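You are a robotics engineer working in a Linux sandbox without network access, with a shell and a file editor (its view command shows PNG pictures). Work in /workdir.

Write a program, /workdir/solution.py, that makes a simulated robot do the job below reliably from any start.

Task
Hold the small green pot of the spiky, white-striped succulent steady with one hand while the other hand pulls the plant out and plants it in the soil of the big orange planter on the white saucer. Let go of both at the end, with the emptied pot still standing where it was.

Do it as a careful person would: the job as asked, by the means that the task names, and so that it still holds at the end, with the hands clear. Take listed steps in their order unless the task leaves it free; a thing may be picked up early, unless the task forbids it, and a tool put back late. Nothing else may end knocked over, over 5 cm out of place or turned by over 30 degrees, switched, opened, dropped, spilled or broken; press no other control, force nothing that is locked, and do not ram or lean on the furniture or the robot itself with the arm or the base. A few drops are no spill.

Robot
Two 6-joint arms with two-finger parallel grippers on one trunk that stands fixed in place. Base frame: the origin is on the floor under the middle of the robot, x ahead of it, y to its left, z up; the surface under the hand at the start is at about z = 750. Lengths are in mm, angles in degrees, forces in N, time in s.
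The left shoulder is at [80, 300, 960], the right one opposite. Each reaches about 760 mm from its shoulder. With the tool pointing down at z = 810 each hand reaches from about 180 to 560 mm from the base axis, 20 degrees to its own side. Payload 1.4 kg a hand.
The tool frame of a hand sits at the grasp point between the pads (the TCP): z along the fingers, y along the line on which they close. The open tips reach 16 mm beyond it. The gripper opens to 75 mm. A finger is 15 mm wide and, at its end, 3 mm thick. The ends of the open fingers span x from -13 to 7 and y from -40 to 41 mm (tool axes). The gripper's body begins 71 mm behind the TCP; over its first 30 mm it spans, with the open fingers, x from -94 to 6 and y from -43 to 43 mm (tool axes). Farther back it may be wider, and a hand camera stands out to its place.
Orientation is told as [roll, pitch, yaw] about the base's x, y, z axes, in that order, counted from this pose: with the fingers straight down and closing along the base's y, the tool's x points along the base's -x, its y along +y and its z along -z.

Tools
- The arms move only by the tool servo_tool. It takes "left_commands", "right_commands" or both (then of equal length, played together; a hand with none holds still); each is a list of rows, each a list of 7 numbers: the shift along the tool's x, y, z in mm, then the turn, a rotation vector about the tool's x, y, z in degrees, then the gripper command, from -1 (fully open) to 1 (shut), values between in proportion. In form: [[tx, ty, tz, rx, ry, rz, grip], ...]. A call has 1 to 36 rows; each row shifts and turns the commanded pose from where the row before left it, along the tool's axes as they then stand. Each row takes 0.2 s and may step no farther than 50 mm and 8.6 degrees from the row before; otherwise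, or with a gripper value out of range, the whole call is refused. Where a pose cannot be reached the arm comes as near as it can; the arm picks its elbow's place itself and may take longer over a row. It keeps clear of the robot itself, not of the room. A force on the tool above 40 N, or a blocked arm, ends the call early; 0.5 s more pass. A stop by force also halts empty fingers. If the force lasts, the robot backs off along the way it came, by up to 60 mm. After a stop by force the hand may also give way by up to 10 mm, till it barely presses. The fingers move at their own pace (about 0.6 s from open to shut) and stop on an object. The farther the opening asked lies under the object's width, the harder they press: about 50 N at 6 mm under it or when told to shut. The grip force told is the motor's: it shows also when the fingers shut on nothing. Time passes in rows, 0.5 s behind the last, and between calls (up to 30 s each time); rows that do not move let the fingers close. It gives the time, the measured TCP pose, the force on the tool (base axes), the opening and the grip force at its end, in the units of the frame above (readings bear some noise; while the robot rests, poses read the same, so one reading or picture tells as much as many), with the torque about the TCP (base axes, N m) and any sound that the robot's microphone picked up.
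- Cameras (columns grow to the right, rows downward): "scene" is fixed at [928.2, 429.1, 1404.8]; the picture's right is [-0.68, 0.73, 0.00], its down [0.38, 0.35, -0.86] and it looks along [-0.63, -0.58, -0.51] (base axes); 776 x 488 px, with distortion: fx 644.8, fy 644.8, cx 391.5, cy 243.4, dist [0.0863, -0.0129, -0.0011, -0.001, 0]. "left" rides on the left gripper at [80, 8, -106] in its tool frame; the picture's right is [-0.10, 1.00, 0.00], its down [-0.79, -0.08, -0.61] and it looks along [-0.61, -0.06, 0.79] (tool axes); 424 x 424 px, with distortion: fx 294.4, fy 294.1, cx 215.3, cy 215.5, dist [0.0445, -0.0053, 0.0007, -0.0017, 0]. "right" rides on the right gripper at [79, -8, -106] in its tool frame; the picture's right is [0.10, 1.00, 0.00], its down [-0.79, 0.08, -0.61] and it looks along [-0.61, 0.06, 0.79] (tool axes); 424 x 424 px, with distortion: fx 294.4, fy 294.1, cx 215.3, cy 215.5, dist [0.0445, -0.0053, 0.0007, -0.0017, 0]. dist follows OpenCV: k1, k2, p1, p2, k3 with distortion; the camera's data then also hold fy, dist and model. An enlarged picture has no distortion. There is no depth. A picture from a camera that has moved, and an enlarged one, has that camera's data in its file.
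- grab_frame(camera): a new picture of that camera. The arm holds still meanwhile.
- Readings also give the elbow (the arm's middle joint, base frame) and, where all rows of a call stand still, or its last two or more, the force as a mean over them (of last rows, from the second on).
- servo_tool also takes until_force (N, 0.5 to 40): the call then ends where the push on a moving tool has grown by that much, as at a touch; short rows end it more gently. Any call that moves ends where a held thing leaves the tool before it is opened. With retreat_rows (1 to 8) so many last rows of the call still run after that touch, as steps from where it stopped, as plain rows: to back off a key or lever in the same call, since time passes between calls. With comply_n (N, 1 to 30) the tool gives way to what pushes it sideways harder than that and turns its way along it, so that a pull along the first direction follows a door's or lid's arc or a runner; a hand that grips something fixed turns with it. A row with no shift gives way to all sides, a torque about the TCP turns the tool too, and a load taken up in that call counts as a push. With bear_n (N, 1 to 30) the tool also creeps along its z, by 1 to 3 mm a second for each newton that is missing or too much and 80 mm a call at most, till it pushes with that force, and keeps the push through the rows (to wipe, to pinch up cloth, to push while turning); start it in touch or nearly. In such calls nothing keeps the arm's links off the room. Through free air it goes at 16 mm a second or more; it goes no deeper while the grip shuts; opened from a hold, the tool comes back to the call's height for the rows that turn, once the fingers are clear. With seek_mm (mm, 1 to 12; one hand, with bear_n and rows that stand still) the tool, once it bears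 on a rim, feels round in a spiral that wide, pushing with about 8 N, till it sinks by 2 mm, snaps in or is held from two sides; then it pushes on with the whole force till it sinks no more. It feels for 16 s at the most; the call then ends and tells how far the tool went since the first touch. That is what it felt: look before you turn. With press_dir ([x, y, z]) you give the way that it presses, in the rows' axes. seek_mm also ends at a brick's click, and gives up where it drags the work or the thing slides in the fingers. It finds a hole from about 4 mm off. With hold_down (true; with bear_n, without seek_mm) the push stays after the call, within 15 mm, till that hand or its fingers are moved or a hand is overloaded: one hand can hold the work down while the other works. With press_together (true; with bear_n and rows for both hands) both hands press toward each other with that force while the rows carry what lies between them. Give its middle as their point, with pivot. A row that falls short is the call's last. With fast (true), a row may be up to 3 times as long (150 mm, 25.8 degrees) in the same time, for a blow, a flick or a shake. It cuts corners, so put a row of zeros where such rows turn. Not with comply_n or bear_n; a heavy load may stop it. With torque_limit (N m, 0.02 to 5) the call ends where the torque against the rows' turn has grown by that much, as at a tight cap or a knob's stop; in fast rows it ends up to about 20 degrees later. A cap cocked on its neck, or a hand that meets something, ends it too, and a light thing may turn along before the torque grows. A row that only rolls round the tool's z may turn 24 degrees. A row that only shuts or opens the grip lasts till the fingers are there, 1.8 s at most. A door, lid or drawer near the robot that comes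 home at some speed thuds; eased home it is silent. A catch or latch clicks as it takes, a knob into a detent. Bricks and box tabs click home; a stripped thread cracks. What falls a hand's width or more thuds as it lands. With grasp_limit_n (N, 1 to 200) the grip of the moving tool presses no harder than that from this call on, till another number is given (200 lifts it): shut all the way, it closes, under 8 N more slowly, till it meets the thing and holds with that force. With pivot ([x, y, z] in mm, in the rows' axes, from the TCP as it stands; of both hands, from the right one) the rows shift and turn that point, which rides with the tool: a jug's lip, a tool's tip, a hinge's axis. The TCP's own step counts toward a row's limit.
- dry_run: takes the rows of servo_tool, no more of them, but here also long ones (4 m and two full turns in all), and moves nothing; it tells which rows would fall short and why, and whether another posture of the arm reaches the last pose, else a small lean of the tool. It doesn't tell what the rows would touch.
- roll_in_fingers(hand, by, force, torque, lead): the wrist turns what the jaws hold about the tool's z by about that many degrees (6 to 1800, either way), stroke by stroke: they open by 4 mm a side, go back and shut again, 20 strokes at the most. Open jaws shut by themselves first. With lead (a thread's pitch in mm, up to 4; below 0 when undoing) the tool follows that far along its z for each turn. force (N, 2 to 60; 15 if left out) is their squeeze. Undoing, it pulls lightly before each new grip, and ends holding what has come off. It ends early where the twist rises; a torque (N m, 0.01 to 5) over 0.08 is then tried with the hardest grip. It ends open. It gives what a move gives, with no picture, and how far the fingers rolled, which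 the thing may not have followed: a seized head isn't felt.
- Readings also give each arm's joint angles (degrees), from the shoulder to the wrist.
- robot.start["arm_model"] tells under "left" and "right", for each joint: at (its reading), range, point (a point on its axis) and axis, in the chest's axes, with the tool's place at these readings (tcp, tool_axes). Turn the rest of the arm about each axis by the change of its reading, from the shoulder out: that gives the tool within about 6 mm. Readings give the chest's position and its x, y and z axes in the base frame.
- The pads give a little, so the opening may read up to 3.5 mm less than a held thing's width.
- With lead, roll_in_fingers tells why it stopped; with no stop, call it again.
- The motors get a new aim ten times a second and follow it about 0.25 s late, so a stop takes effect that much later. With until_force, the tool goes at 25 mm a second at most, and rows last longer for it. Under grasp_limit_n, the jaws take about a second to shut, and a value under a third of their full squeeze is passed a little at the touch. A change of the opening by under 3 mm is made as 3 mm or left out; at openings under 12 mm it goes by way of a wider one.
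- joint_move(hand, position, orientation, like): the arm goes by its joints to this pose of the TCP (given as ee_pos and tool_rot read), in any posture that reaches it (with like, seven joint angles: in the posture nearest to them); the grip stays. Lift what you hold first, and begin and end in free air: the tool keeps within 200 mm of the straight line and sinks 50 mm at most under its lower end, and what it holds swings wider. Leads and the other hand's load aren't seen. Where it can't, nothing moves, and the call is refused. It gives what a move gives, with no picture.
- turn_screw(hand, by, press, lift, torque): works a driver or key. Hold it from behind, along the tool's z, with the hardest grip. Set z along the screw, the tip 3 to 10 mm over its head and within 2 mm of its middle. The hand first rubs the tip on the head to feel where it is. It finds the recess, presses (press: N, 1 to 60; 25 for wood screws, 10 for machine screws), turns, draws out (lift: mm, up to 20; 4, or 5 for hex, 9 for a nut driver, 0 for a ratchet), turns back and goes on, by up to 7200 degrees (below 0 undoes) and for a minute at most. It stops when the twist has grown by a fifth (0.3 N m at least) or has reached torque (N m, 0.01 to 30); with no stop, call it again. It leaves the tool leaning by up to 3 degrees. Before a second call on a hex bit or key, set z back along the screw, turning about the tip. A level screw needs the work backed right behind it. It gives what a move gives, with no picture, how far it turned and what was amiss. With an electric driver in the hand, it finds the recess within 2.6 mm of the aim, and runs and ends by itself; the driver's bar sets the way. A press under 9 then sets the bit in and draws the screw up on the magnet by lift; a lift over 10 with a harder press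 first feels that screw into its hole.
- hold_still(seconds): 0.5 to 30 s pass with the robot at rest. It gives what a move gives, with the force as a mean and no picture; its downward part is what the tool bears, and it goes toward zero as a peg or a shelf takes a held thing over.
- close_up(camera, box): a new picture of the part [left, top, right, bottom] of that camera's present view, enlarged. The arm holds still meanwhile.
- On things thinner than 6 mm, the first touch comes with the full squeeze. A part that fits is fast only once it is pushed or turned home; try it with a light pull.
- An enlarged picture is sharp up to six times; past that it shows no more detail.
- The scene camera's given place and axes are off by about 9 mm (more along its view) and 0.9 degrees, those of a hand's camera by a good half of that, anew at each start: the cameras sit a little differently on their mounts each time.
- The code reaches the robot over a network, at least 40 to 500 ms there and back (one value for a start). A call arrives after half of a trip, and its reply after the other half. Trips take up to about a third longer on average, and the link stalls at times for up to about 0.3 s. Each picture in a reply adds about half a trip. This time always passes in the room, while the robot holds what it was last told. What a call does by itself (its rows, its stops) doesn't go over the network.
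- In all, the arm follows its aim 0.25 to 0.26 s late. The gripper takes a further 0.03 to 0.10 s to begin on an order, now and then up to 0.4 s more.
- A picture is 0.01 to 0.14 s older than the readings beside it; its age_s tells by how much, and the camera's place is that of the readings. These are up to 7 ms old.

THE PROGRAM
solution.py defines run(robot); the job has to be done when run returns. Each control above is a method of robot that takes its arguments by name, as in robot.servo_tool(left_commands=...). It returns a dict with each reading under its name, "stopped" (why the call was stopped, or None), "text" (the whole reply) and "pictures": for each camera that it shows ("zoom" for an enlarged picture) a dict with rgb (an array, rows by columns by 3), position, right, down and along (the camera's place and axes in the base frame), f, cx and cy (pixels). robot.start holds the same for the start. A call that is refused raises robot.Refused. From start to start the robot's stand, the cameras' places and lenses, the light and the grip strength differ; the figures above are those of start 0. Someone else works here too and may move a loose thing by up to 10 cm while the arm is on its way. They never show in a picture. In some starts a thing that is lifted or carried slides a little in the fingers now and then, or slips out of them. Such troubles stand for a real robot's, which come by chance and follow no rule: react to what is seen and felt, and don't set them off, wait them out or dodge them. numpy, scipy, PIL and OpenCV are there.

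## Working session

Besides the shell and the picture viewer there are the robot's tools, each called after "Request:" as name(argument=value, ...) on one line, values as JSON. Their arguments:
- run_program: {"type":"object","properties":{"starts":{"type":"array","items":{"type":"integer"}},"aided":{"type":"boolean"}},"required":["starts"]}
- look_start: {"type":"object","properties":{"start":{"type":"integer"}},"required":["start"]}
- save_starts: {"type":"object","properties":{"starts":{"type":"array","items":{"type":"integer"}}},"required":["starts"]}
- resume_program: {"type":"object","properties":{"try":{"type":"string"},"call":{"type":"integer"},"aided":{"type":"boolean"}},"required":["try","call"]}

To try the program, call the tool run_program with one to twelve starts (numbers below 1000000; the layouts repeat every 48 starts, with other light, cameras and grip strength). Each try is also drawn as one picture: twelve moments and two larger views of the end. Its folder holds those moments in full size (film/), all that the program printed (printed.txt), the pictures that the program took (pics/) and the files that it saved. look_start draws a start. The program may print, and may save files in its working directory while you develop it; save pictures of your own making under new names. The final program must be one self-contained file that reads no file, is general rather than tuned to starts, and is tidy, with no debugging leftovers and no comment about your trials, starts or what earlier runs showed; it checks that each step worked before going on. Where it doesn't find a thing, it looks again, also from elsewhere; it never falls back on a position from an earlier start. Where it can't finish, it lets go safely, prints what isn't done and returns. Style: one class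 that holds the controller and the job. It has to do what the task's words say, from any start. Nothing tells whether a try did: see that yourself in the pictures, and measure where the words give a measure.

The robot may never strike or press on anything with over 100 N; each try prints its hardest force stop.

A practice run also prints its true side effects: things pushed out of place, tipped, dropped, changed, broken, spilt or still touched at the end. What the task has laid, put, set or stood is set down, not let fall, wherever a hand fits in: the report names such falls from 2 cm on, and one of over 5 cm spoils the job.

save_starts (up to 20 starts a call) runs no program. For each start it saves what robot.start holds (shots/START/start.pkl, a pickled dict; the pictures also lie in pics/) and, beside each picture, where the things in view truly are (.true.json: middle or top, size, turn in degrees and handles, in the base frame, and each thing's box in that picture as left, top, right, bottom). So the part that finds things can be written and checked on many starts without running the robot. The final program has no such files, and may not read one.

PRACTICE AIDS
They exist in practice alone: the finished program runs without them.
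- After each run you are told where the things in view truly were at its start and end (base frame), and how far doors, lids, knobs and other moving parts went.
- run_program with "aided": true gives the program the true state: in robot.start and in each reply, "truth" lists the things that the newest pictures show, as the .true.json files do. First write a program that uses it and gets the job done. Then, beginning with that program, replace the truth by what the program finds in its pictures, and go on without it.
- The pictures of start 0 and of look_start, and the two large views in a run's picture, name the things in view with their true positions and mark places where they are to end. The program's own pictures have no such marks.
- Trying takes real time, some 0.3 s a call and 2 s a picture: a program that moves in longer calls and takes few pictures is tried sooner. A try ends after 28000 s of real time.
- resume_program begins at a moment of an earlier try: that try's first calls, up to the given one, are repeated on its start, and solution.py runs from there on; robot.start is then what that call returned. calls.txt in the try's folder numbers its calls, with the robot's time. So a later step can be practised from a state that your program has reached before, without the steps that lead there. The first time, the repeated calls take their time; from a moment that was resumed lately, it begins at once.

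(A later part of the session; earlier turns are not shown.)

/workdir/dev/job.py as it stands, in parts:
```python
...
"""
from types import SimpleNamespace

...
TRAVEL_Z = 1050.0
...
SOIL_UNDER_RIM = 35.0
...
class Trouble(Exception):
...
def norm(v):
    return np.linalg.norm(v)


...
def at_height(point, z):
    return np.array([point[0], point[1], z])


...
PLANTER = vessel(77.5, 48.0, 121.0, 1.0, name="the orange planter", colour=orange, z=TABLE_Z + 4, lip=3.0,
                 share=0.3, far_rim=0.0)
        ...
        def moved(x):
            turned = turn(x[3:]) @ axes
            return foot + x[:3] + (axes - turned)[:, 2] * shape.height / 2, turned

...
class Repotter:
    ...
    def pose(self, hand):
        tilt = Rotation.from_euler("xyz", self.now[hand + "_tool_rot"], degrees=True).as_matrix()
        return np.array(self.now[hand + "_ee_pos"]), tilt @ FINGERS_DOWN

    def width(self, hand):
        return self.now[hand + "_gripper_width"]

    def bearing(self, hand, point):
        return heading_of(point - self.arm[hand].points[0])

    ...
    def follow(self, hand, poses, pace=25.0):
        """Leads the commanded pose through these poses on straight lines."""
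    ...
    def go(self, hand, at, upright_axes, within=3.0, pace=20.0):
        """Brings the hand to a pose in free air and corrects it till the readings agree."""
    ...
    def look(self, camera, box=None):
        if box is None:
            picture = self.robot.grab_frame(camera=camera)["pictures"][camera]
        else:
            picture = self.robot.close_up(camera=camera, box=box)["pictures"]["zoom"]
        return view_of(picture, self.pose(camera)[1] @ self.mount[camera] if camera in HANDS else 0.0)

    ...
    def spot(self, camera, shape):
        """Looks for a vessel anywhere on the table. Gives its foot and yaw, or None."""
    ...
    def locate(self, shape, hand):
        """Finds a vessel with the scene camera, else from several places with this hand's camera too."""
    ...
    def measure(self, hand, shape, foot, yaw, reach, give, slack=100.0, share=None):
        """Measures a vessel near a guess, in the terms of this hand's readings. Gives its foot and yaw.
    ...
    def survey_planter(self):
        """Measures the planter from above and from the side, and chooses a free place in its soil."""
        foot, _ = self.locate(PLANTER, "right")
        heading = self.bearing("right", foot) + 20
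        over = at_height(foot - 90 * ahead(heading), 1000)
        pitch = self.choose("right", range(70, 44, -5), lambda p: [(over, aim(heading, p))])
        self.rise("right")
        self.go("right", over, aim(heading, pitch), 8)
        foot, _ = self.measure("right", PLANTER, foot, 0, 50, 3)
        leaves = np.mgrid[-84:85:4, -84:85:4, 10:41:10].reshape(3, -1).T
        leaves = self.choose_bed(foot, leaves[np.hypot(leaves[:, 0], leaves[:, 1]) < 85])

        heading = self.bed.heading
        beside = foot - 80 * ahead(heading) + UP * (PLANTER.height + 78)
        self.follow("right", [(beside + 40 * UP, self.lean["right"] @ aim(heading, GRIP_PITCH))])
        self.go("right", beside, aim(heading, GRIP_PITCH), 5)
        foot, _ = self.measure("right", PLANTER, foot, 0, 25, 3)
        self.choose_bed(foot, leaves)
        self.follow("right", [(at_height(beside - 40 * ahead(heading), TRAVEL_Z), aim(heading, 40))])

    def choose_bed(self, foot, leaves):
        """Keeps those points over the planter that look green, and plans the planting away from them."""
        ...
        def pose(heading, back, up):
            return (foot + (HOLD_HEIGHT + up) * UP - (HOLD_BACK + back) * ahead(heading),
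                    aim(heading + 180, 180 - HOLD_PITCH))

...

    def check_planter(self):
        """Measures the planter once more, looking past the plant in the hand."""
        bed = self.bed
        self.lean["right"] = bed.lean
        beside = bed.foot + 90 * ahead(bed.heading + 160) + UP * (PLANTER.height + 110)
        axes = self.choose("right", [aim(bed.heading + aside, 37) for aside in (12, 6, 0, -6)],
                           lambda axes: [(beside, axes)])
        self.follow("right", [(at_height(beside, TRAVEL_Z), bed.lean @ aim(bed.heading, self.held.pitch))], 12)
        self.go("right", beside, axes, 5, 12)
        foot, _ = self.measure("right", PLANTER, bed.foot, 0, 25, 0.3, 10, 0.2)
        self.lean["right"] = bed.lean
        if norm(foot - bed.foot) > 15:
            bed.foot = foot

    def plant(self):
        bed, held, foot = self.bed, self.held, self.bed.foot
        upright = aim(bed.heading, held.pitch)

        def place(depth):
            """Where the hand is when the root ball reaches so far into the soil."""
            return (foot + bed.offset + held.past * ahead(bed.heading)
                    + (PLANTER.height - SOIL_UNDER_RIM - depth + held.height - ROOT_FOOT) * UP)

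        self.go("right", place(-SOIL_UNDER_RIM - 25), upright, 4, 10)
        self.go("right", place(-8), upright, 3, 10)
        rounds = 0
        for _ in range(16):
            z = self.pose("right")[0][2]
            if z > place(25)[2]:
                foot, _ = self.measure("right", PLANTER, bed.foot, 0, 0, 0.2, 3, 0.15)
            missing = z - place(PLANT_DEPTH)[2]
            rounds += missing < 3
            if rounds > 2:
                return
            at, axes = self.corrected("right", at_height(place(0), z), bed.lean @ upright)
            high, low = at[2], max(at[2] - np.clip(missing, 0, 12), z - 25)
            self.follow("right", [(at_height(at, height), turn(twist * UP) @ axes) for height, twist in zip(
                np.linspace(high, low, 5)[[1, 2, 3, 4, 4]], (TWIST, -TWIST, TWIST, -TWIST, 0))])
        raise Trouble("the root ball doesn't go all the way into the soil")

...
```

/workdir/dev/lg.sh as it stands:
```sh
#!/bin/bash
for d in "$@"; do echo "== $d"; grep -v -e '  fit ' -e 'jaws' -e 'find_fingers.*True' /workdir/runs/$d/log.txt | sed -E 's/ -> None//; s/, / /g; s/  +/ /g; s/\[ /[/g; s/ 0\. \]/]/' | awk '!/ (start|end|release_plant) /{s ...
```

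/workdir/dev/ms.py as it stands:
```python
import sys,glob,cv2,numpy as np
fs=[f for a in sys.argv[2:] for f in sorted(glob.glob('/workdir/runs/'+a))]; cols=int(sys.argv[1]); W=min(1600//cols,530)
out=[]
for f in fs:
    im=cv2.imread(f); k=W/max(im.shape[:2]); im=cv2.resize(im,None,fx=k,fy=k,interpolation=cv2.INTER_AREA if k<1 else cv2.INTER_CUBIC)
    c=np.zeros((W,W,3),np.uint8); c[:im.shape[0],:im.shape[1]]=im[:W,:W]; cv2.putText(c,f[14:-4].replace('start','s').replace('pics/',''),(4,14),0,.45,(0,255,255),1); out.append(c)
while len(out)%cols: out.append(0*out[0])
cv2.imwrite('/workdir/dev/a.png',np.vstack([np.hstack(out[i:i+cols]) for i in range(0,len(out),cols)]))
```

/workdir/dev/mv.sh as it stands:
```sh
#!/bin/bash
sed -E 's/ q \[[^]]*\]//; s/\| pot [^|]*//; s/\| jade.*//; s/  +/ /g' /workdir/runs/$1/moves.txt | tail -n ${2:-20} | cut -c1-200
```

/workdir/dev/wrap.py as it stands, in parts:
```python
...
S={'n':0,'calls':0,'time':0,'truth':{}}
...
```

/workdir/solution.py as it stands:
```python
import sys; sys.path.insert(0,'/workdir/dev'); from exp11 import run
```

View /workdir/dev/a.png

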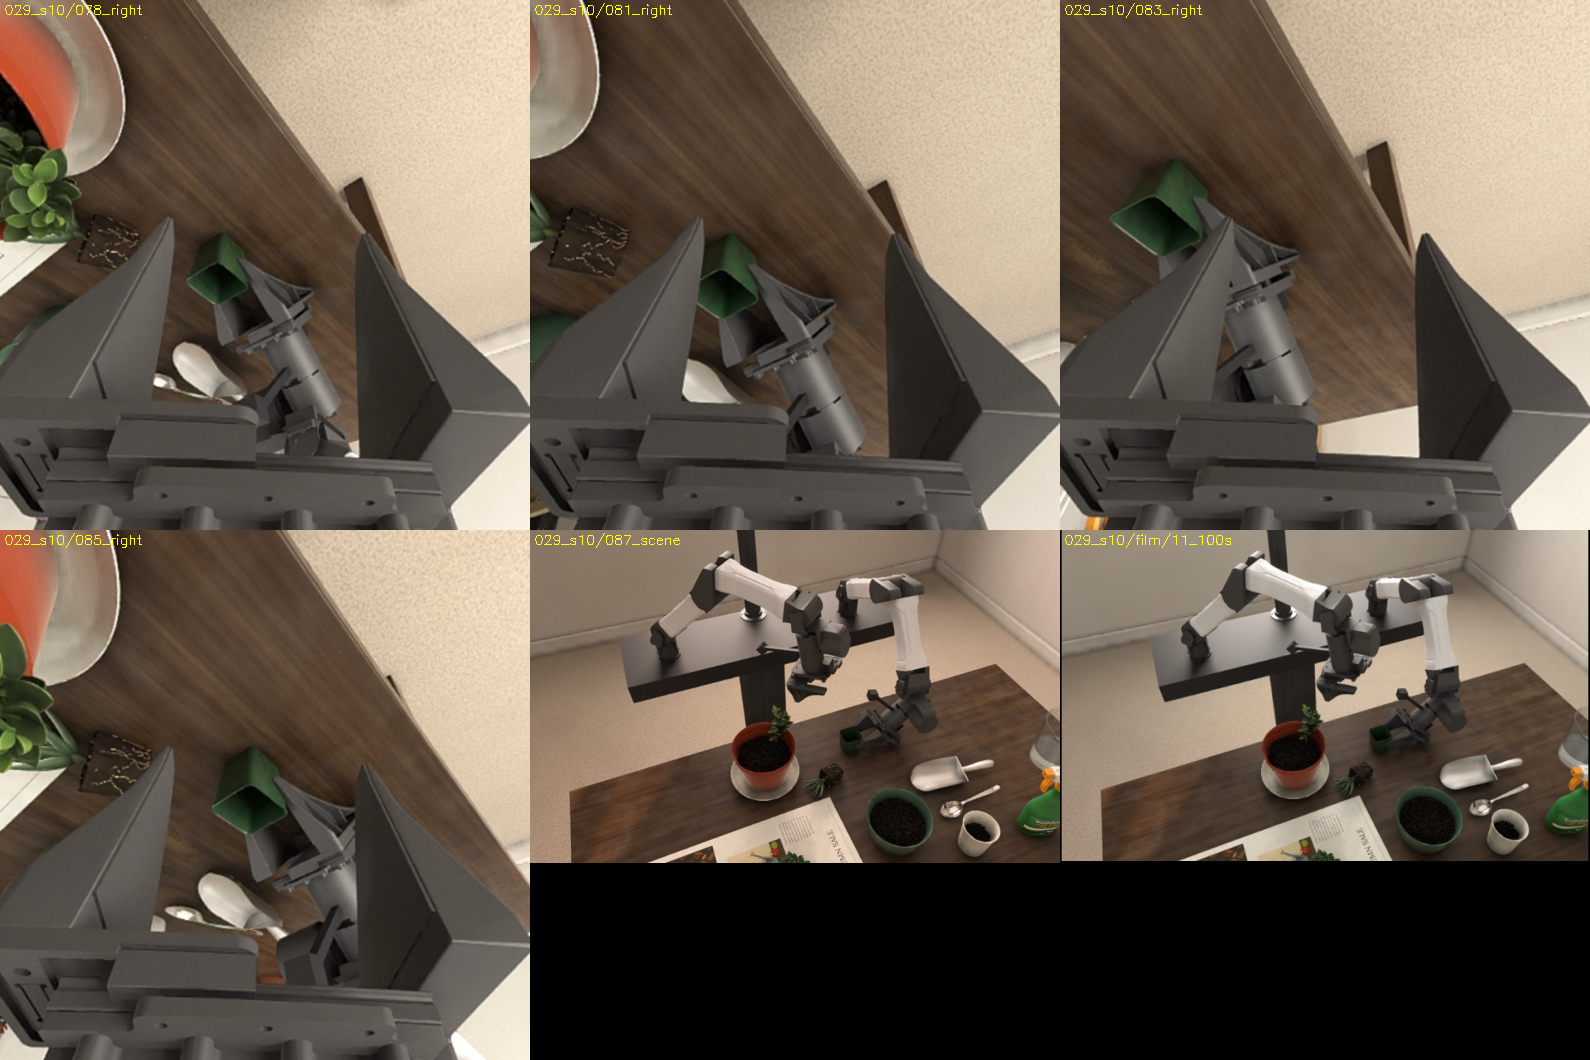

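```bash
cd /workdir/dev; python3 - <<'E'
import re
s=open('job.py').read()
a=s.index('    def check_planter(self):'); b=s.index('    def plant(self):')
s=s[:a]+'''    def check_planter(self):
        """Follows the planter where the scene camera shows that it has been moved."""
        found = self.spot("scene", PLANTER)
        if found and self.bed.sighted is not None and norm(found[0] - self.bed.sighted) > 12:
            self.bed.foot = self.bed.foot + found[0] - self.bed.sighted
            self.bed.sighted = found[0]

'''+s[b:]
s=s.replace('''        foot, _ = self.locate(PLANTER, "right")
        heading = self.bearing("right", foot) + 20''','''        foot = sighted = self.locate(PLANTER, "right")[0]
        heading = self.bearing("right", foot) + 20''')
s=s.replace('''        self.choose_bed(foot, leaves)
        self.follow''','''        self.choose_bed(foot, leaves)
        self.bed.sighted = sighted
        self.follow''')
s=s.replace('''        self.go("right", place(-SOIL_UNDER_RIM - 25), upright, 4, 10)
''','''        self.lean["right"] = bed.lean
        self.follow("right", [(at_height(place(0), TRAVEL_Z), bed.lean @ upright)], 12)
        self.go("right", place(-SOIL_UNDER_RIM - 25), upright, 4, 10)
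''')
s=s.replace('''                foot, _ = self.measure("right", PLANTER, bed.foot, 0, 0, 0.2, 3, 0.15)
''','''                with suppress(Trouble):
                    foot, _ = self.measure("right", PLANTER, bed.foot, 0, 0, 0.2, 3, 0.15)
''')
s=s.replace('from types import','from contextlib import suppress\nfrom types import')
open('job.py','w').write(s)
w=open('wrap.py').read()
w+='''
def with_look(name):
    f=getattr(job.Repotter,name)
    def g(s,*a,**k):
        r=f(s,*a,**k); v=s.look('right')
        pickle.dump(dict(view=vars(v),tcp=s.pose('right'),lean=s.lean['right'],truth=dict(S['truth']),w=s.width('right'),held=s.held,mount=s.mount['right'],bed=s.bed),open(f'hand_{name}.pkl','wb'))
        cv2.imwrite(f'h_{name}.png',np.uint8(v.rgb[:,:,::-1])); return r
    setattr(job.Repotter,name,g)
for n in ('grip_plant','pull_out','carry','plant'): with_look(n)
'''
open('wrap.py','w').write(w)
E
cd ..; echo "import sys; sys.path.insert(0,'/workdir/dev'); from wrap import run" > solution.py
```

```text
(no output)
```

Request:
run_program(starts=[17,18,19,20,21,22,23,24,25,26,27,28], aided=true)

```text
start 17: the program ran to its end; ended at 154 s after 92 calls; force stops 0; side effects: none; picture: runs/030_start17/film.png
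truly, at the start (base frame, mm): zebra haworthia nursery pot middle [560.0, 100.0, 779.0], turned -90.0 degrees; zebra haworthia middle [560.0, 98.0, 806.0], turned -90.0 degrees; terracotta-coloured planter middle [565.0, -149.0, 815.0], turned -90.0 degrees; jade crassula middle [522.0, -101.0, 841.0], turned -90.0 degrees; white saucer middle [560.0, -150.0, 761.0], turned -90.0 degrees; metal scoop middle [745.0, 300.0, 771.0], turned 82.0 degrees; spoon middle [822.0, 300.0, 759.0], turned -84.0 degrees
truly, at the end (base frame, mm): zebra haworthia nursery pot middle [560.0, 97.0, 779.0], turned -90.0 degrees; zebra haworthia middle [582.0, -165.0, 850.0], turned -69.0 degrees; jade crassula middle [522.0, -100.0, 841.0], turned -91.0 degrees; terracotta-coloured planter middle [565.0, -149.0, 815.0], turned -90.0 degrees; white saucer middle [560.0, -150.0, 761.0], turned -90.0 degrees; metal scoop middle [745.0, 300.0, 771.0], turned 82.0 degrees; spoon middle [822.0, 300.0, 759.0], turned -84.0 degrees
truly, parts that move: plant mister trigger turns from 0 (shut) to 20 (open) degrees: -0 at the start, -0 to -0 on the way, -0 at the end

start 18: the program ran to its end; ended at 169 s after 90 calls; force stops 0; side effects: none; picture: runs/030_start18/film.png
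truly, at the start (base frame, mm): zebra haworthia nursery pot middle [510.0, 50.0, 779.0], turned -90.0 degrees; zebra haworthia middle [510.0, 48.0, 806.0], turned -90.0 degrees; terracotta-coloured planter middle [515.0, -199.0, 815.0], turned -90.0 degrees; jade crassula middle [472.0, -151.0, 841.0], turned -90.0 degrees; white saucer middle [510.0, -200.0, 761.0], turned -90.0 degrees; metal scoop middle [695.0, 250.0, 771.0], turned 82.0 degrees; spoon middle [772.0, 250.0, 759.0], turned -84.0 degrees; watering jug middle [735.0, 535.0, 822.0], turned 110.0 degrees; green echeveria nursery pot middle [809.0, -229.0, 779.0], turned -89.0 degrees
truly, at the end (base frame, mm): zebra haworthia nursery pot middle [515.0, 47.0, 779.0], turned -91.0 degrees; zebra haworthia middle [530.0, -212.0, 844.0], turned -70.0 degrees; jade crassula middle [470.0, -149.0, 841.0], turned -92.0 degrees; terracotta-coloured planter middle [513.0, -198.0, 815.0], turned -90.0 degrees; white saucer middle [510.0, -200.0, 761.0], turned -90.0 degrees; metal scoop middle [695.0, 250.0, 771.0], turned 82.0 degrees; spoon middle [772.0, 250.0, 759.0], turned -84.0 degrees; watering jug middle [735.0, 535.0, 822.0], turned 110.0 degrees; plant mister trigger middle [865.0, 311.0, 930.0], turned to -0.0 degrees (shut 0.0, open 20.0)
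truly, parts that move: plant mister trigger turns from 0 (shut) to 20 (open) degrees: -0 at the start, -0 to -0 on the way, -0 at the end

start 19: the program ran to its end; ended at 93 s after 73 calls; force stops 0; side effects: pot spare is still touched; haworthia is still touched; picture: runs/030_start19/film.png
truly, at the start (base frame, mm): zebra haworthia nursery pot middle [610.0, 150.0, 779.0], turned -90.0 degrees; zebra haworthia middle [610.0, 148.0, 806.0], turned -90.0 degrees; terracotta-coloured planter middle [615.0, -99.0, 815.0], turned -90.0 degrees; jade crassula middle [572.0, -51.0, 841.0], turned -90.0 degrees; white saucer middle [610.0, -100.0, 761.0], turned -90.0 degrees; metal scoop middle [795.0, 350.0, 771.0], turned 82.0 degrees
truly, at the end (base frame, mm): zebra haworthia nursery pot middle [610.0, 146.0, 781.0], turned -85.0 degrees; zebra haworthia middle [625.0, -114.0, 906.0], turned -54.0 degrees; jade crassula middle [572.0, -51.0, 841.0], turned -90.0 degrees; terracotta-coloured planter middle [615.0, -99.0, 815.0], turned -90.0 degrees; white saucer middle [610.0, -100.0, 761.0], turned -90.0 degrees; metal scoop middle [795.0, 350.0, 771.0], turned 82.0 degrees; potting mix tub middle [875.0, 135.0, 785.0], turned -90.0 degrees; spoon middle [872.0, 350.0, 759.0], turned -84.0 degrees; green echeveria middle [905.0, -131.0, 801.0], turned -89.0 degrees; green echeveria nursery pot middle [909.0, -129.0, 779.0], turned -89.0 degrees; dusty empty nursery pot middle [834.0, -358.0, 773.0], turned -82.0 degrees; gravel cup middle [965.0, 280.0, 793.0], turned -90.0 degrees; blue echeveria middle [971.0, -132.0, 800.0], turned -92.0 degrees; blue echeveria nursery pot middle [976.0, -130.0, 779.0], turned -92.0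 degrees; string-of-tears succulent middle [1018.0, -143.0, 802.0], turned -93.0 degrees; string-of-tears succulent nursery pot middle [1042.0, -133.0, 779.0], turned -93.0 degrees
truly, parts that move: plant mister trigger turns from 0 (shut) to 20 (open) degrees: -0 at the start, -0 to -0 on the way, -0 at the end
Not done: the right hand can't reach [629. -98. 941.]

start 20: the program ran to its end; ended at 70 s after 59 calls; force stops 0; side effects: pot spare is still touched; picture: runs/030_start20/film.png
truly, at the start (base frame, mm): zebra haworthia nursery pot middle [510.0, 150.0, 779.0], turned -90.0 degrees; zebra haworthia middle [510.0, 148.0, 806.0], turned -90.0 degrees; terracotta-coloured planter middle [515.0, -99.0, 815.0], turned -90.0 degrees; white saucer middle [510.0, -100.0, 761.0], turned -90.0 degrees; jade crassula middle [472.0, -51.0, 841.0], turned -90.0 degrees; metal scoop middle [695.0, 350.0, 771.0], turned 82.0 degrees; dusty empty nursery pot middle [734.0, -358.0, 773.0], turned -82.0 degrees; spoon middle [772.0, 350.0, 759.0], turned -84.0 degrees; potting mix tub middle [775.0, 135.0, 785.0], turned -90.0 degrees
truly, at the end (base frame, mm): zebra haworthia nursery pot middle [510.0, 148.0, 779.0], turned -89.0 degrees; zebra haworthia middle [509.0, 145.0, 806.0], turned -88.0 degrees; jade crassula middle [472.0, -51.0, 841.0], turned -90.0 degrees; metal scoop middle [695.0, 350.0, 771.0], turned 82.0 degrees; terracotta-coloured planter middle [515.0, -99.0, 815.0], turned -90.0 degrees; potting mix tub middle [775.0, 135.0, 785.0], turned -90.0 degrees; white saucer middle [510.0, -100.0, 761.0], turned -90.0 degrees; spoon middle [772.0, 350.0, 759.0], turned -84.0 degrees; gravel cup middle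 [865.0, 280.0, 793.0], turned -90.0 degrees; plant mister trigger middle [865.0, 411.0, 930.0], turned to -0.0 degrees (shut 0.0, open 20.0)
truly, parts that move: plant mister trigger turns from 0 (shut) to 20 (open) degrees: -0 at the start, -0 to -0 on the way, -0 at the end
Not done: the right hand stopped in row 1 (right hand): the held thing left the tool; the commanded pose is now the measured one

start 21: the program ran to its end; ended at 163 s after 94 calls; force stops 0; side effects: none; picture: runs/030_start21/film.png
truly, at the start (base frame, mm): zebra haworthia nursery pot middle [610.0, 100.0, 779.0], turned -90.0 degrees; zebra haworthia middle [610.0, 98.0, 806.0], turned -90.0 degrees; jade crassula middle [572.0, -101.0, 841.0], turned -90.0 degrees; terracotta-coloured planter middle [615.0, -149.0, 815.0], turned -90.0 degrees; white saucer middle [610.0, -150.0, 761.0], turned -90.0 degrees; metal scoop middle [795.0, 300.0, 771.0], turned 82.0 degrees
truly, at the end (base frame, mm): zebra haworthia nursery pot middle [613.0, 96.0, 779.0], turned -87.0 degrees; zebra haworthia middle [632.0, -165.0, 849.0], turned -67.0 degrees; jade crassula middle [572.0, -101.0, 841.0], turned -92.0 degrees; terracotta-coloured planter middle [615.0, -149.0, 815.0], turned -90.0 degrees; white saucer middle [610.0, -150.0, 761.0], turned -90.0 degrees; metal scoop middle [795.0, 300.0, 771.0], turned 82.0 degrees; green echeveria middle [905.0, -181.0, 801.0], turned -89.0 degrees; dusty empty nursery pot middle [834.0, -408.0, 773.0], turned -82.0 degrees; green echeveria nursery pot middle [909.0, -179.0, 779.0], turned -89.0 degrees
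truly, parts that move: plant mister trigger turns from 0 (shut) to 20 (open) degrees: -0 at the start, -0 to -0 on the way, -0 at the end

start 22: the program ran to its end; ended at 162 s after 97 calls; force stops 0; side effects: none; picture: runs/030_start22/film.png
truly, at the start (base frame, mm): zebra haworthia nursery pot middle [510.0, 100.0, 779.0], turned -90.0 degrees; zebra haworthia middle [510.0, 98.0, 806.0], turned -90.0 degrees; terracotta-coloured planter middle [515.0, -149.0, 815.0], turned -90.0 degrees; jade crassula middle [472.0, -101.0, 841.0], turned -90.0 degrees; white saucer middle [510.0, -150.0, 761.0], turned -90.0 degrees; metal scoop middle [695.0, 300.0, 771.0], turned 82.0 degrees; dusty empty nursery pot middle [734.0, -408.0, 773.0], turned -82.0 degrees; spoon middle [772.0, 300.0, 759.0], turned -84.0 degrees; empty nursery pot middle [766.0, -495.0, 779.0], turned -63.0 degrees; green echeveria middle [805.0, -181.0, 801.0], turned -89.0 degrees; green echeveria nursery pot middle [809.0, -179.0, 779.0], turned -89.0 degrees; watering jug middle [735.0, 585.0, 822.0], turned 110.0 degrees
truly, at the end (base frame, mm): zebra haworthia nursery pot middle [512.0, 97.0, 779.0], turned -89.0 degrees; zebra haworthia middle [527.0, -166.0, 849.0], turned -65.0 degrees; jade crassula middle [471.0, -100.0, 841.0], turned -91.0 degrees; terracotta-coloured planter middle [514.0, -149.0, 815.0], turned -90.0 degrees; white saucer middle [510.0, -150.0, 761.0], turned -90.0 degrees; metal scoop middle [695.0, 300.0, 771.0], turned 82.0 degrees; spoon middle [772.0, 300.0, 759.0], turned -84.0 degrees; dusty empty nursery pot middle [734.0, -408.0, 773.0], turned -82.0 degrees; green echeveria middle [805.0, -181.0, 801.0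], turned -89.0 degrees; green echeveria nursery pot middle [809.0, -179.0, 779.0], turned -89.0 degrees; watering jug middle [735.0, 585.0, 822.0], turned 110.0 degrees; potting mix tub middle [775.0, 85.0, 785.0], turned -90.0 degrees; plant mister trigger middle [865.0, 361.0, 930.0], turned to -0.0 degrees (shut 0.0, open 20.0)
truly, parts that move: plant mister trigger turns from 0 (shut) to 20 (open) degrees: -0 at the start, -0 to -0 on the way, -0 at the end

start 23: the program ran to its end; ended at 154 s after 93 calls; force stops 0; side effects: none; picture: runs/030_start23/film.png
truly, at the start (base frame, mm): zebra haworthia nursery pot middle [560.0, 100.0, 779.0], turned -90.0 degrees; zebra haworthia middle [560.0, 98.0, 806.0], turned -90.0 degrees; terracotta-coloured planter middle [565.0, -149.0, 815.0], turned -90.0 degrees; jade crassula middle [522.0, -101.0, 841.0], turned -90.0 degrees; white saucer middle [560.0, -150.0, 761.0], turned -90.0 degrees; metal scoop middle [745.0, 300.0, 771.0], turned 82.0 degrees; dusty empty nursery pot middle [784.0, -408.0, 773.0], turned -82.0 degrees; spoon middle [822.0, 300.0, 759.0], turned -84.0 degrees
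truly, at the end (base frame, mm): zebra haworthia nursery pot middle [562.0, 97.0, 779.0], turned -89.0 degrees; zebra haworthia middle [574.0, -164.0, 854.0], turned -72.0 degrees; jade crassula middle [518.0, -98.0, 841.0], turned -92.0 degrees; terracotta-coloured planter middle [561.0, -146.0, 815.0], turned -89.0 degrees; white saucer middle [560.0, -150.0, 761.0], turned -90.0 degrees; metal scoop middle [745.0, 300.0, 771.0], turned 82.0 degrees; green echeveria middle [855.0, -181.0, 801.0], turned -89.0 degrees; dusty empty nursery pot middle [784.0, -408.0, 773.0], turned -82.0 degrees; green echeveria nursery pot middle [859.0, -179.0, 779.0], turned -89.0 degrees; spoon middle [822.0, 300.0, 759.0], turned -84.0 degrees
truly, parts that move: plant mister trigger turns from 0 (shut) to 20 (open) degrees: -0 at the start, -0 to -0 on the way, -0 at the end

start 24: the program ran to its end; ended at 168 s after 89 calls; force stops 0; side effects: none; picture: runs/030_start24/film.png
truly, at the start (base frame, mm): zebra haworthia nursery pot middle [510.0, 50.0, 779.0], turned -90.0 degrees; zebra haworthia middle [510.0, 48.0, 806.0], turned -90.0 degrees; terracotta-coloured planter middle [515.0, -199.0, 815.0], turned -90.0 degrees; jade crassula middle [472.0, -151.0, 841.0], turned -90.0 degrees; white saucer middle [510.0, -200.0, 761.0], turned -90.0 degrees; metal scoop middle [695.0, 250.0, 771.0], turned 82.0 degrees; dusty empty nursery pot middle [734.0, -458.0, 773.0], turned -82.0 degrees; spoon middle [772.0, 250.0, 759.0], turned -84.0 degrees; green echeveria middle [805.0, -231.0, 801.0], turned -89.0 degrees; green echeveria nursery pot middle [809.0, -229.0, 779.0], turned -89.0 degrees
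truly, at the end (base frame, mm): zebra haworthia nursery pot middle [513.0, 44.0, 779.0], turned -92.0 degrees; zebra haworthia middle [527.0, -215.0, 853.0], turned -69.0 degrees; jade crassula middle [470.0, -150.0, 841.0], turned -91.0 degrees; terracotta-coloured planter middle [514.0, -198.0, 815.0], turned -90.0 degrees; white saucer middle [510.0, -200.0, 761.0], turned -90.0 degrees; metal scoop middle [695.0, 250.0, 771.0], turned 82.0 degrees; spoon middle [772.0, 250.0, 759.0], turned -84.0 degrees; watering jug middle [735.0, 535.0, 822.0], turned 110.0 degrees; green echeveria middle [805.0, -231.0, 801.0], turned -89.0 degrees; dusty empty nursery pot middle [734.0, -458.0, 773.0], turned -82.0 degrees; green echeveria nursery pot middle [809.0, -229.0, 779.0], turned -89.0 degrees; plant mister trigger middle [865.0, 311.0, 930.0], turned to -0.0 degrees (shut 0.0, open 20.0)
truly, parts that move: plant mister trigger turns from 0 (shut) to 20 (open) degrees: -0 at the start, -0 to -0 on the way, -0 at the end

start 25: the program ran to its end; ended at 164 s after 101 calls; force stops 0; side effects: none; picture: runs/030_start25/film.png
truly, at the start (base frame, mm): zebra haworthia nursery pot middle [610.0, 150.0, 779.0], turned -90.0 degrees; zebra haworthia middle [610.0, 148.0, 806.0], turned -90.0 degrees; terracotta-coloured planter middle [615.0, -99.0, 815.0], turned -90.0 degrees; jade crassula middle [572.0, -51.0, 841.0], turned -90.0 degrees; white saucer middle [610.0, -100.0, 761.0], turned -90.0 degrees; metal scoop middle [795.0, 350.0, 771.0], turned 82.0 degrees
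truly, at the end (base frame, mm): zebra haworthia nursery pot middle [612.0, 148.0, 779.0], turned -89.0 degrees; zebra haworthia middle [636.0, -109.0, 851.0], turned -77.0 degrees; jade crassula middle [571.0, -51.0, 841.0], turned -91.0 degrees; terracotta-coloured planter middle [615.0, -99.0, 815.0], turned -90.0 degrees; metal scoop middle [795.0, 350.0, 771.0], turned 82.0 degrees; potting mix tub middle [875.0, 135.0, 785.0], turned -90.0 degrees; white saucer middle [610.0, -100.0, 761.0], turned -90.0 degrees; spoon middle [872.0, 350.0, 759.0], turned -84.0 degrees; gravel cup middle [965.0, 280.0, 793.0], turned -90.0 degrees; green echeveria middle [905.0, -131.0, 801.0], turned -89.0 degrees; dusty empty nursery pot middle [834.0, -358.0, 773.0], turned -82.0 degrees; green echeveria nursery pot middle [909.0, -129.0, 779.0], turned -89.0 degrees; blue echeveria middle [971.0, -132.0, 800.0], turned -92.0 degrees
truly, parts that move: plant mister trigger turns from 0 (shut) to 20 (open) degrees: -0 at the start, -0 to -0 on the way, -0 at the end
Not done: the left hand can't reach [605. 212. 817.]

start 26: the program ran to its end; ended at 165 s after 93 calls; force stops 0; side effects: none; picture: runs/030_start26/film.png
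truly, at the start (base frame, mm): zebra haworthia nursery pot middle [510.0, 150.0, 779.0], turned -90.0 degrees; zebra haworthia middle [510.0, 148.0, 806.0], turned -90.0 degrees; terracotta-coloured planter middle [515.0, -99.0, 815.0], turned -90.0 degrees; white saucer middle [510.0, -100.0, 761.0], turned -90.0 degrees; jade crassula middle [472.0, -51.0, 841.0], turned -90.0 degrees; metal scoop middle [695.0, 350.0, 771.0], turned 82.0 degrees; dusty empty nursery pot middle [734.0, -358.0, 773.0], turned -82.0 degrees; spoon middle [772.0, 350.0, 759.0], turned -84.0 degrees; potting mix tub middle [775.0, 135.0, 785.0], turned -90.0 degrees
truly, at the end (base frame, mm): zebra haworthia nursery pot middle [512.0, 148.0, 779.0], turned -89.0 degrees; zebra haworthia middle [535.0, -119.0, 851.0], turned -72.0 degrees; jade crassula middle [473.0, -51.0, 841.0], turned -92.0 degrees; terracotta-coloured planter middle [515.0, -100.0, 815.0], turned -91.0 degrees; white saucer middle [510.0, -100.0, 761.0], turned -90.0 degrees; metal scoop middle [695.0, 350.0, 771.0], turned 82.0 degrees; spoon middle [772.0, 350.0, 759.0], turned -84.0 degrees; potting mix tub middle [775.0, 135.0, 785.0], turned -90.0 degrees; plant mister trigger middle [865.0, 411.0, 930.0], turned to -0.0 degrees (shut 0.0, open 20.0)
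truly, parts that move: plant mister trigger turns from 0 (shut) to 20 (open) degrees: -0 at the start, -0 to -0 on the way, -0 at the end

start 27: the program ran to its end; ended at 189 s after 100 calls; force stops 0; side effects: none; picture: runs/030_start27/film.png
truly, at the start (base frame, mm): zebra haworthia nursery pot middle [610.0, 100.0, 779.0], turned -90.0 degrees; zebra haworthia middle [610.0, 98.0, 806.0], turned -90.0 degrees; jade crassula middle [572.0, -101.0, 841.0], turned -90.0 degrees; terracotta-coloured planter middle [615.0, -149.0, 815.0], turned -90.0 degrees; white saucer middle [610.0, -150.0, 761.0], turned -90.0 degrees; metal scoop middle [795.0, 300.0, 771.0], turned 82.0 degrees
truly, at the end (base frame, mm): zebra haworthia nursery pot middle [614.0, 95.0, 779.0], turned -90.0 degrees; zebra haworthia middle [635.0, -168.0, 854.0], turned -73.0 degrees; jade crassula middle [573.0, -101.0, 841.0], turned -93.0 degrees; terracotta-coloured planter middle [615.0, -150.0, 815.0], turned -91.0 degrees; white saucer middle [610.0, -150.0, 761.0], turned -90.0 degrees; metal scoop middle [795.0, 300.0, 771.0], turned 82.0 degrees; green echeveria middle [905.0, -181.0, 801.0], turned -89.0 degrees; dusty empty nursery pot middle [834.0, -408.0, 773.0], turned -82.0 degrees
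truly, parts that move: plant mister trigger turns from 0 (shut) to 20 (open) degrees: -0 at the start, -0 to -0 on the way, -0 at the end

start 28: the program ran to its end; ended at 140 s after 87 calls; force stops 0; side effects: none; picture: runs/030_start28/film.png
truly, at the start (base frame, mm): zebra haworthia nursery pot middle [510.0, 100.0, 779.0], turned -90.0 degrees; zebra haworthia middle [510.0, 98.0, 806.0], turned -90.0 degrees; terracotta-coloured planter middle [515.0, -149.0, 815.0], turned -90.0 degrees; jade crassula middle [472.0, -101.0, 841.0], turned -90.0 degrees; white saucer middle [510.0, -150.0, 761.0], turned -90.0 degrees; metal scoop middle [695.0, 300.0, 771.0], turned 82.0 degrees; dusty empty nursery pot middle [734.0, -408.0, 773.0], turned -82.0 degrees; spoon middle [772.0, 300.0, 759.0], turned -84.0 degrees; green echeveria middle [805.0, -181.0, 801.0], turned -89.0 degrees; watering jug middle [735.0, 585.0, 822.0], turned 110.0 degrees; green echeveria nursery pot middle [809.0, -179.0, 779.0], turned -89.0 degrees; potting mix tub middle [775.0, 85.0, 785.0], turned -90.0 degrees
truly, at the end (base frame, mm): zebra haworthia nursery pot middle [512.0, 99.0, 779.0], turned -89.0 degrees; zebra haworthia middle [528.0, -164.0, 854.0], turned -73.0 degrees; jade crassula middle [468.0, -99.0, 841.0], turned -90.0 degrees; terracotta-coloured planter middle [513.0, -147.0, 815.0], turned -89.0 degrees; white saucer middle [511.0, -150.0, 761.0], turned -90.0 degrees; metal scoop middle [695.0, 300.0, 771.0], turned 82.0 degrees; spoon middle [772.0, 300.0, 759.0], turned -84.0 degrees; watering jug middle [735.0, 585.0, 822.0], turned 110.0 degrees; potting mix tub middle [775.0, 85.0, 785.0], turned -90.0 degrees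; plant mister trigger middle [865.0, 361.0, 930.0], turned to -0.0 degrees (shut 0.0, open 20.0)
truly, parts that move: plant mister trigger turns from 0 (shut) to 20 (open) degrees: -0 at the start, -0 to -0 on the way, -0 at the end
```

```bash
cd /workdir; for s in 17 18 19 20 21 22 23 24 25 26 27 28; do echo "$s: $(grep -E ' (grip_plant|pull_out|carry|plant|end) ' runs/030_start$s/log.txt | sed -E 's/.*\] ([a-z_]+) (-> None ([0-9.]+) ([0-9.]+) ([0-9]+))?.*\| plant \[[^]]*\] y[-0-9]+ (t[0-9]+) (z[0-9]+).*/\1 \4 \5 \6 \7;/' | tr '\n' ' ')"; done; dev/mv.sh 030_start20 6; dev/mv.sh 030_start19 5;  grep -c RAISED runs/030*/log.txt | tr '\n' ' '
```

```text
17: start   t0 z753; survey_planter   t0 z753; hold_pot   t0 z753; grip_plant 56.60 25 t2 z752; pull_out 56.60 25 t2 z816; carry 56.60 25 t6 z944; check_planter 56.60 25 t6 z944; plant 56.60 25 t4 z787; release_plant 74.40 25 t6 z792; release_pot 74.40 25 t6 z793; end   t6 z793; 
18: start   t0 z753; survey_planter   t0 z753; hold_pot   t0 z753; grip_plant 55.80 25 t3 z752; pull_out 55.80 25 t4 z810; carry 55.80 25 t4 z936; check_planter 55.80 25 t4 z937; plant 55.40 25 t4 z778; release_plant 74.90 25 t5 z787; release_pot 74.90 25 t5 z787; end   t5 z787; 
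19: start   t0 z753; survey_planter   t0 z753; hold_pot   t6 z752; grip_plant 57.70 25 t6 z752; pull_out 57.70 25 t7 z815; carry 57.70 25 t8 z933; check_planter 57.70 25 t8 z933; plant   t1 z852; end   t1 z852; 
20: start   t0 z753; survey_planter   t0 z753; hold_pot   t0 z753; grip_plant 57.10 25 t3 z752; pull_out   t0 z753; end   t0 z753; 
21: start   t0 z753; survey_planter   t0 z753; hold_pot   t1 z753; grip_plant 57.70 25 t2 z753; pull_out 57.70 25 t2 z814; carry 57.70 25 t7 z957; check_planter 57.70 25 t7 z957; plant 57.70 25 t4 z786; release_plant 74.60 25 t6 z791; release_pot 74.60 25 t6 z792; end   t6 z792; 
22: start   t0 z753; survey_planter   t0 z753; hold_pot   t1 z753; grip_plant 57.20 25 t1 z753; pull_out 57.20 25 t1 z816; carry 57.20 25 t2 z944; check_planter 57.20 25 t2 z944; plant 57.20 25 t2 z787; release_plant 74.90 25 t5 z792; release_pot 74.90 25 t5 z792; end   t5 z792; 
23: start   t0 z753; survey_planter   t0 z753; hold_pot   t0 z753; grip_plant 57.40 25 t2 z753; pull_out 57.40 25 t2 z817; carry 57.40 25 t4 z944; check_planter 57.40 25 t4 z944; plant 54.50 25 t5 z788; release_plant 74.90 25 t7 z795; release_pot 74.90 25 t8 z795; end   t8 z795; 
24: start   t0 z753; survey_planter   t0 z753; hold_pot   t0 z753; grip_plant 56.40 25 t2 z752; pull_out 56.20 25 t2 z819; carry 56.20 25 t2 z939; check_planter 56.20 25 t2 z939; plant 56.10 25 t2 z787; release_plant 75.00 25 t6 z796; release_pot 75.00 25 t6 z796; end   t6 z796; 
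25: start   t0 z753; survey_planter   t0 z753; hold_pot   t0 z753; grip_plant 57.40 19 t3 z752; pull_out 57.40 19 t2 z813; carry 57.40 19 t6 z962; check_planter 57.40 19 t6 z962; measure   t2 z828; measure   t2 z816; plant 54.30 19 t5 z787; release_plant 74.90 19 t7 z794; release_pot   t7 z794; end   t7 z794; 
26: start   t0 z753; survey_planter   t0 z753; hold_pot   t1 z753; grip_plant 55.60 25 t3 z752; pull_out 55.60 25 t2 z816; carry 55.60 25 t6 z942; check_planter 55.60 25 t6 z942; plant 55.60 25 t5 z787; release_plant 74.60 25 t6 z795; release_pot 74.60 25 t6 z795; end   t6 z795; 
27: start   t0 z753; survey_planter   t0 z753; hold_pot   t0 z753; grip_plant 55.90 25 t2 z752; pull_out 55.90 25 t2 z815; carry 55.90 25 t4 z948; check_planter 55.90 25 t4 z948; plant 54.70 25 t6 z788; release_plant 74.50 25 t9 z795; release_pot 74.50 25 t10 z795; end   t10 z795; 
28: start   t0 z753; survey_planter   t0 z753; hold_pot   t0 z753; grip_plant 57.10 25 t2 z753; pull_out 57.10 25 t3 z814; carry 57.10 25 t4 z943; check_planter 57.10 25 t4 z943; plant 52.20 25 t14 z788; release_plant 75.10 25 t14 z794; release_pot 75.10 25 t14 z794; end   t14 z794; 
[63 #53] r 1 p [520.3 157.2 839.2] c-p [ 2.1 -1.5 -4.5] rot [-0.3 0. -0.1] F [-4.1 -3.8 1.4] w 57.1 | plant [511, 145, 807] y-89 t3 z752 
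[65 #55] r 4 p [520.2 157.1 840. ] c-p [ 2.2 -1.4 9.7] rot [-0.1 -0.2 -0.2] F [ 0.6 1.6 -3.7] w 57.1 | plant [510, 145, 807] y-89 t2 z752 
[66 #56] r 4 p [518.4 155.4 849.9] c-p [ 4. 0.3 14.8] rot [ 0.7 -1. -0.2] F [ 1.2 2.4 -2.9] w 57.1 | plant [509, 143, 817] y-89 t2 z762 
[67 #57] r 4 p [517.8 154.3 861.3] c-p [ 4.9 1.7 18.4] rot [ 1.4 -1.6 -0.2] F [ 0.5 0. -3. ] w 57.1 | plant [508, 142, 829] y-89 t2 z774 
[69 #58] r 4 p [518.7 155.6 876.5] c-p [ 4.8 1.5 18.2] rot [ 1.5 -1.7 -0.2] F [ 5.6 5.5 -3. ] w 53.0 | plant [509, 145, 806] y-88 t1 z753 
[70 #59] r 4 p [519.4 156.1 880.1] c-p [0. 0. 0.] rot [0. 0. 0.] F [-1.8 -2.8 0.2] w 41.3 | plant [509, 145, 806] y-88 t0 z753 
[88 #68] r 19 p [ 625.5 -99. 1049. ] c-p [1.9 0.8 1. ] rot [ 0.3 -0.2 0.8] F [-14.5 -0.8 -6. ] w 57.7 | plant [620, -115, 998] y-54 t3 z942 
[89 #69] r 6 p [626.6 -98.1 980.8] c-p [ 0.8 -0.1 15.5] rot [ 0.6 -2. 0.6] F [11.7 1. 2.1] w 57.7 | plant [624, -115, 941] y-54 t3 z886 
[90 #70] r 2 p [626.3 -98.6 991.1] c-p [ 1.2 0.1 16.8] rot [ 0.7 -2.1 0.6] F [-2.5 -0.2 -4.2] w 57.7 | plant [625, -114, 951] y-54 t2 z897 
[91 #71] r 1 p [626.8 -98.6 998.4] c-p [ 0.7 0.1 13.4] rot [ 0.6 -1.5 0.6] F [-1.3 0.3 -1.9] w 57.7 | plant [626, -114, 959] y-54 t1 z905 
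[93 #72] r 7 p [625.7 -98.5 944.4] c-p [ 1.7 0.3 -0.1] rot [ 0. -0.2 0.2] F [3.4 0.5 1.3] w 57.7 | plant [625, -114, 906] y-54 t1 z852 
runs/030_start17/log.txt:0 runs/030_start18/log.txt:0 runs/030_start19/log.txt:1 runs/030_start20/log.txt:1 runs/030_start21/log.txt:0 runs/030_start22/log.txt:0 runs/030_start23/log.txt:0 runs/030_start24/log.txt:0 runs/030_start25/log.txt:3 runs/030_start26/log.txt:0 runs/030_start27/log.txt:0 runs/030_start28/log.txt:0 
```

```bash
cd /workdir; python3 dev/ms.py 6 '030_start1[789]/h_grip*.png' '030_start2[0-8]/h_grip*.png' '030_start1[789]/h_carry*.png' '030_start2[0-8]/h_carry*.png'
```

```text
(no output)
```

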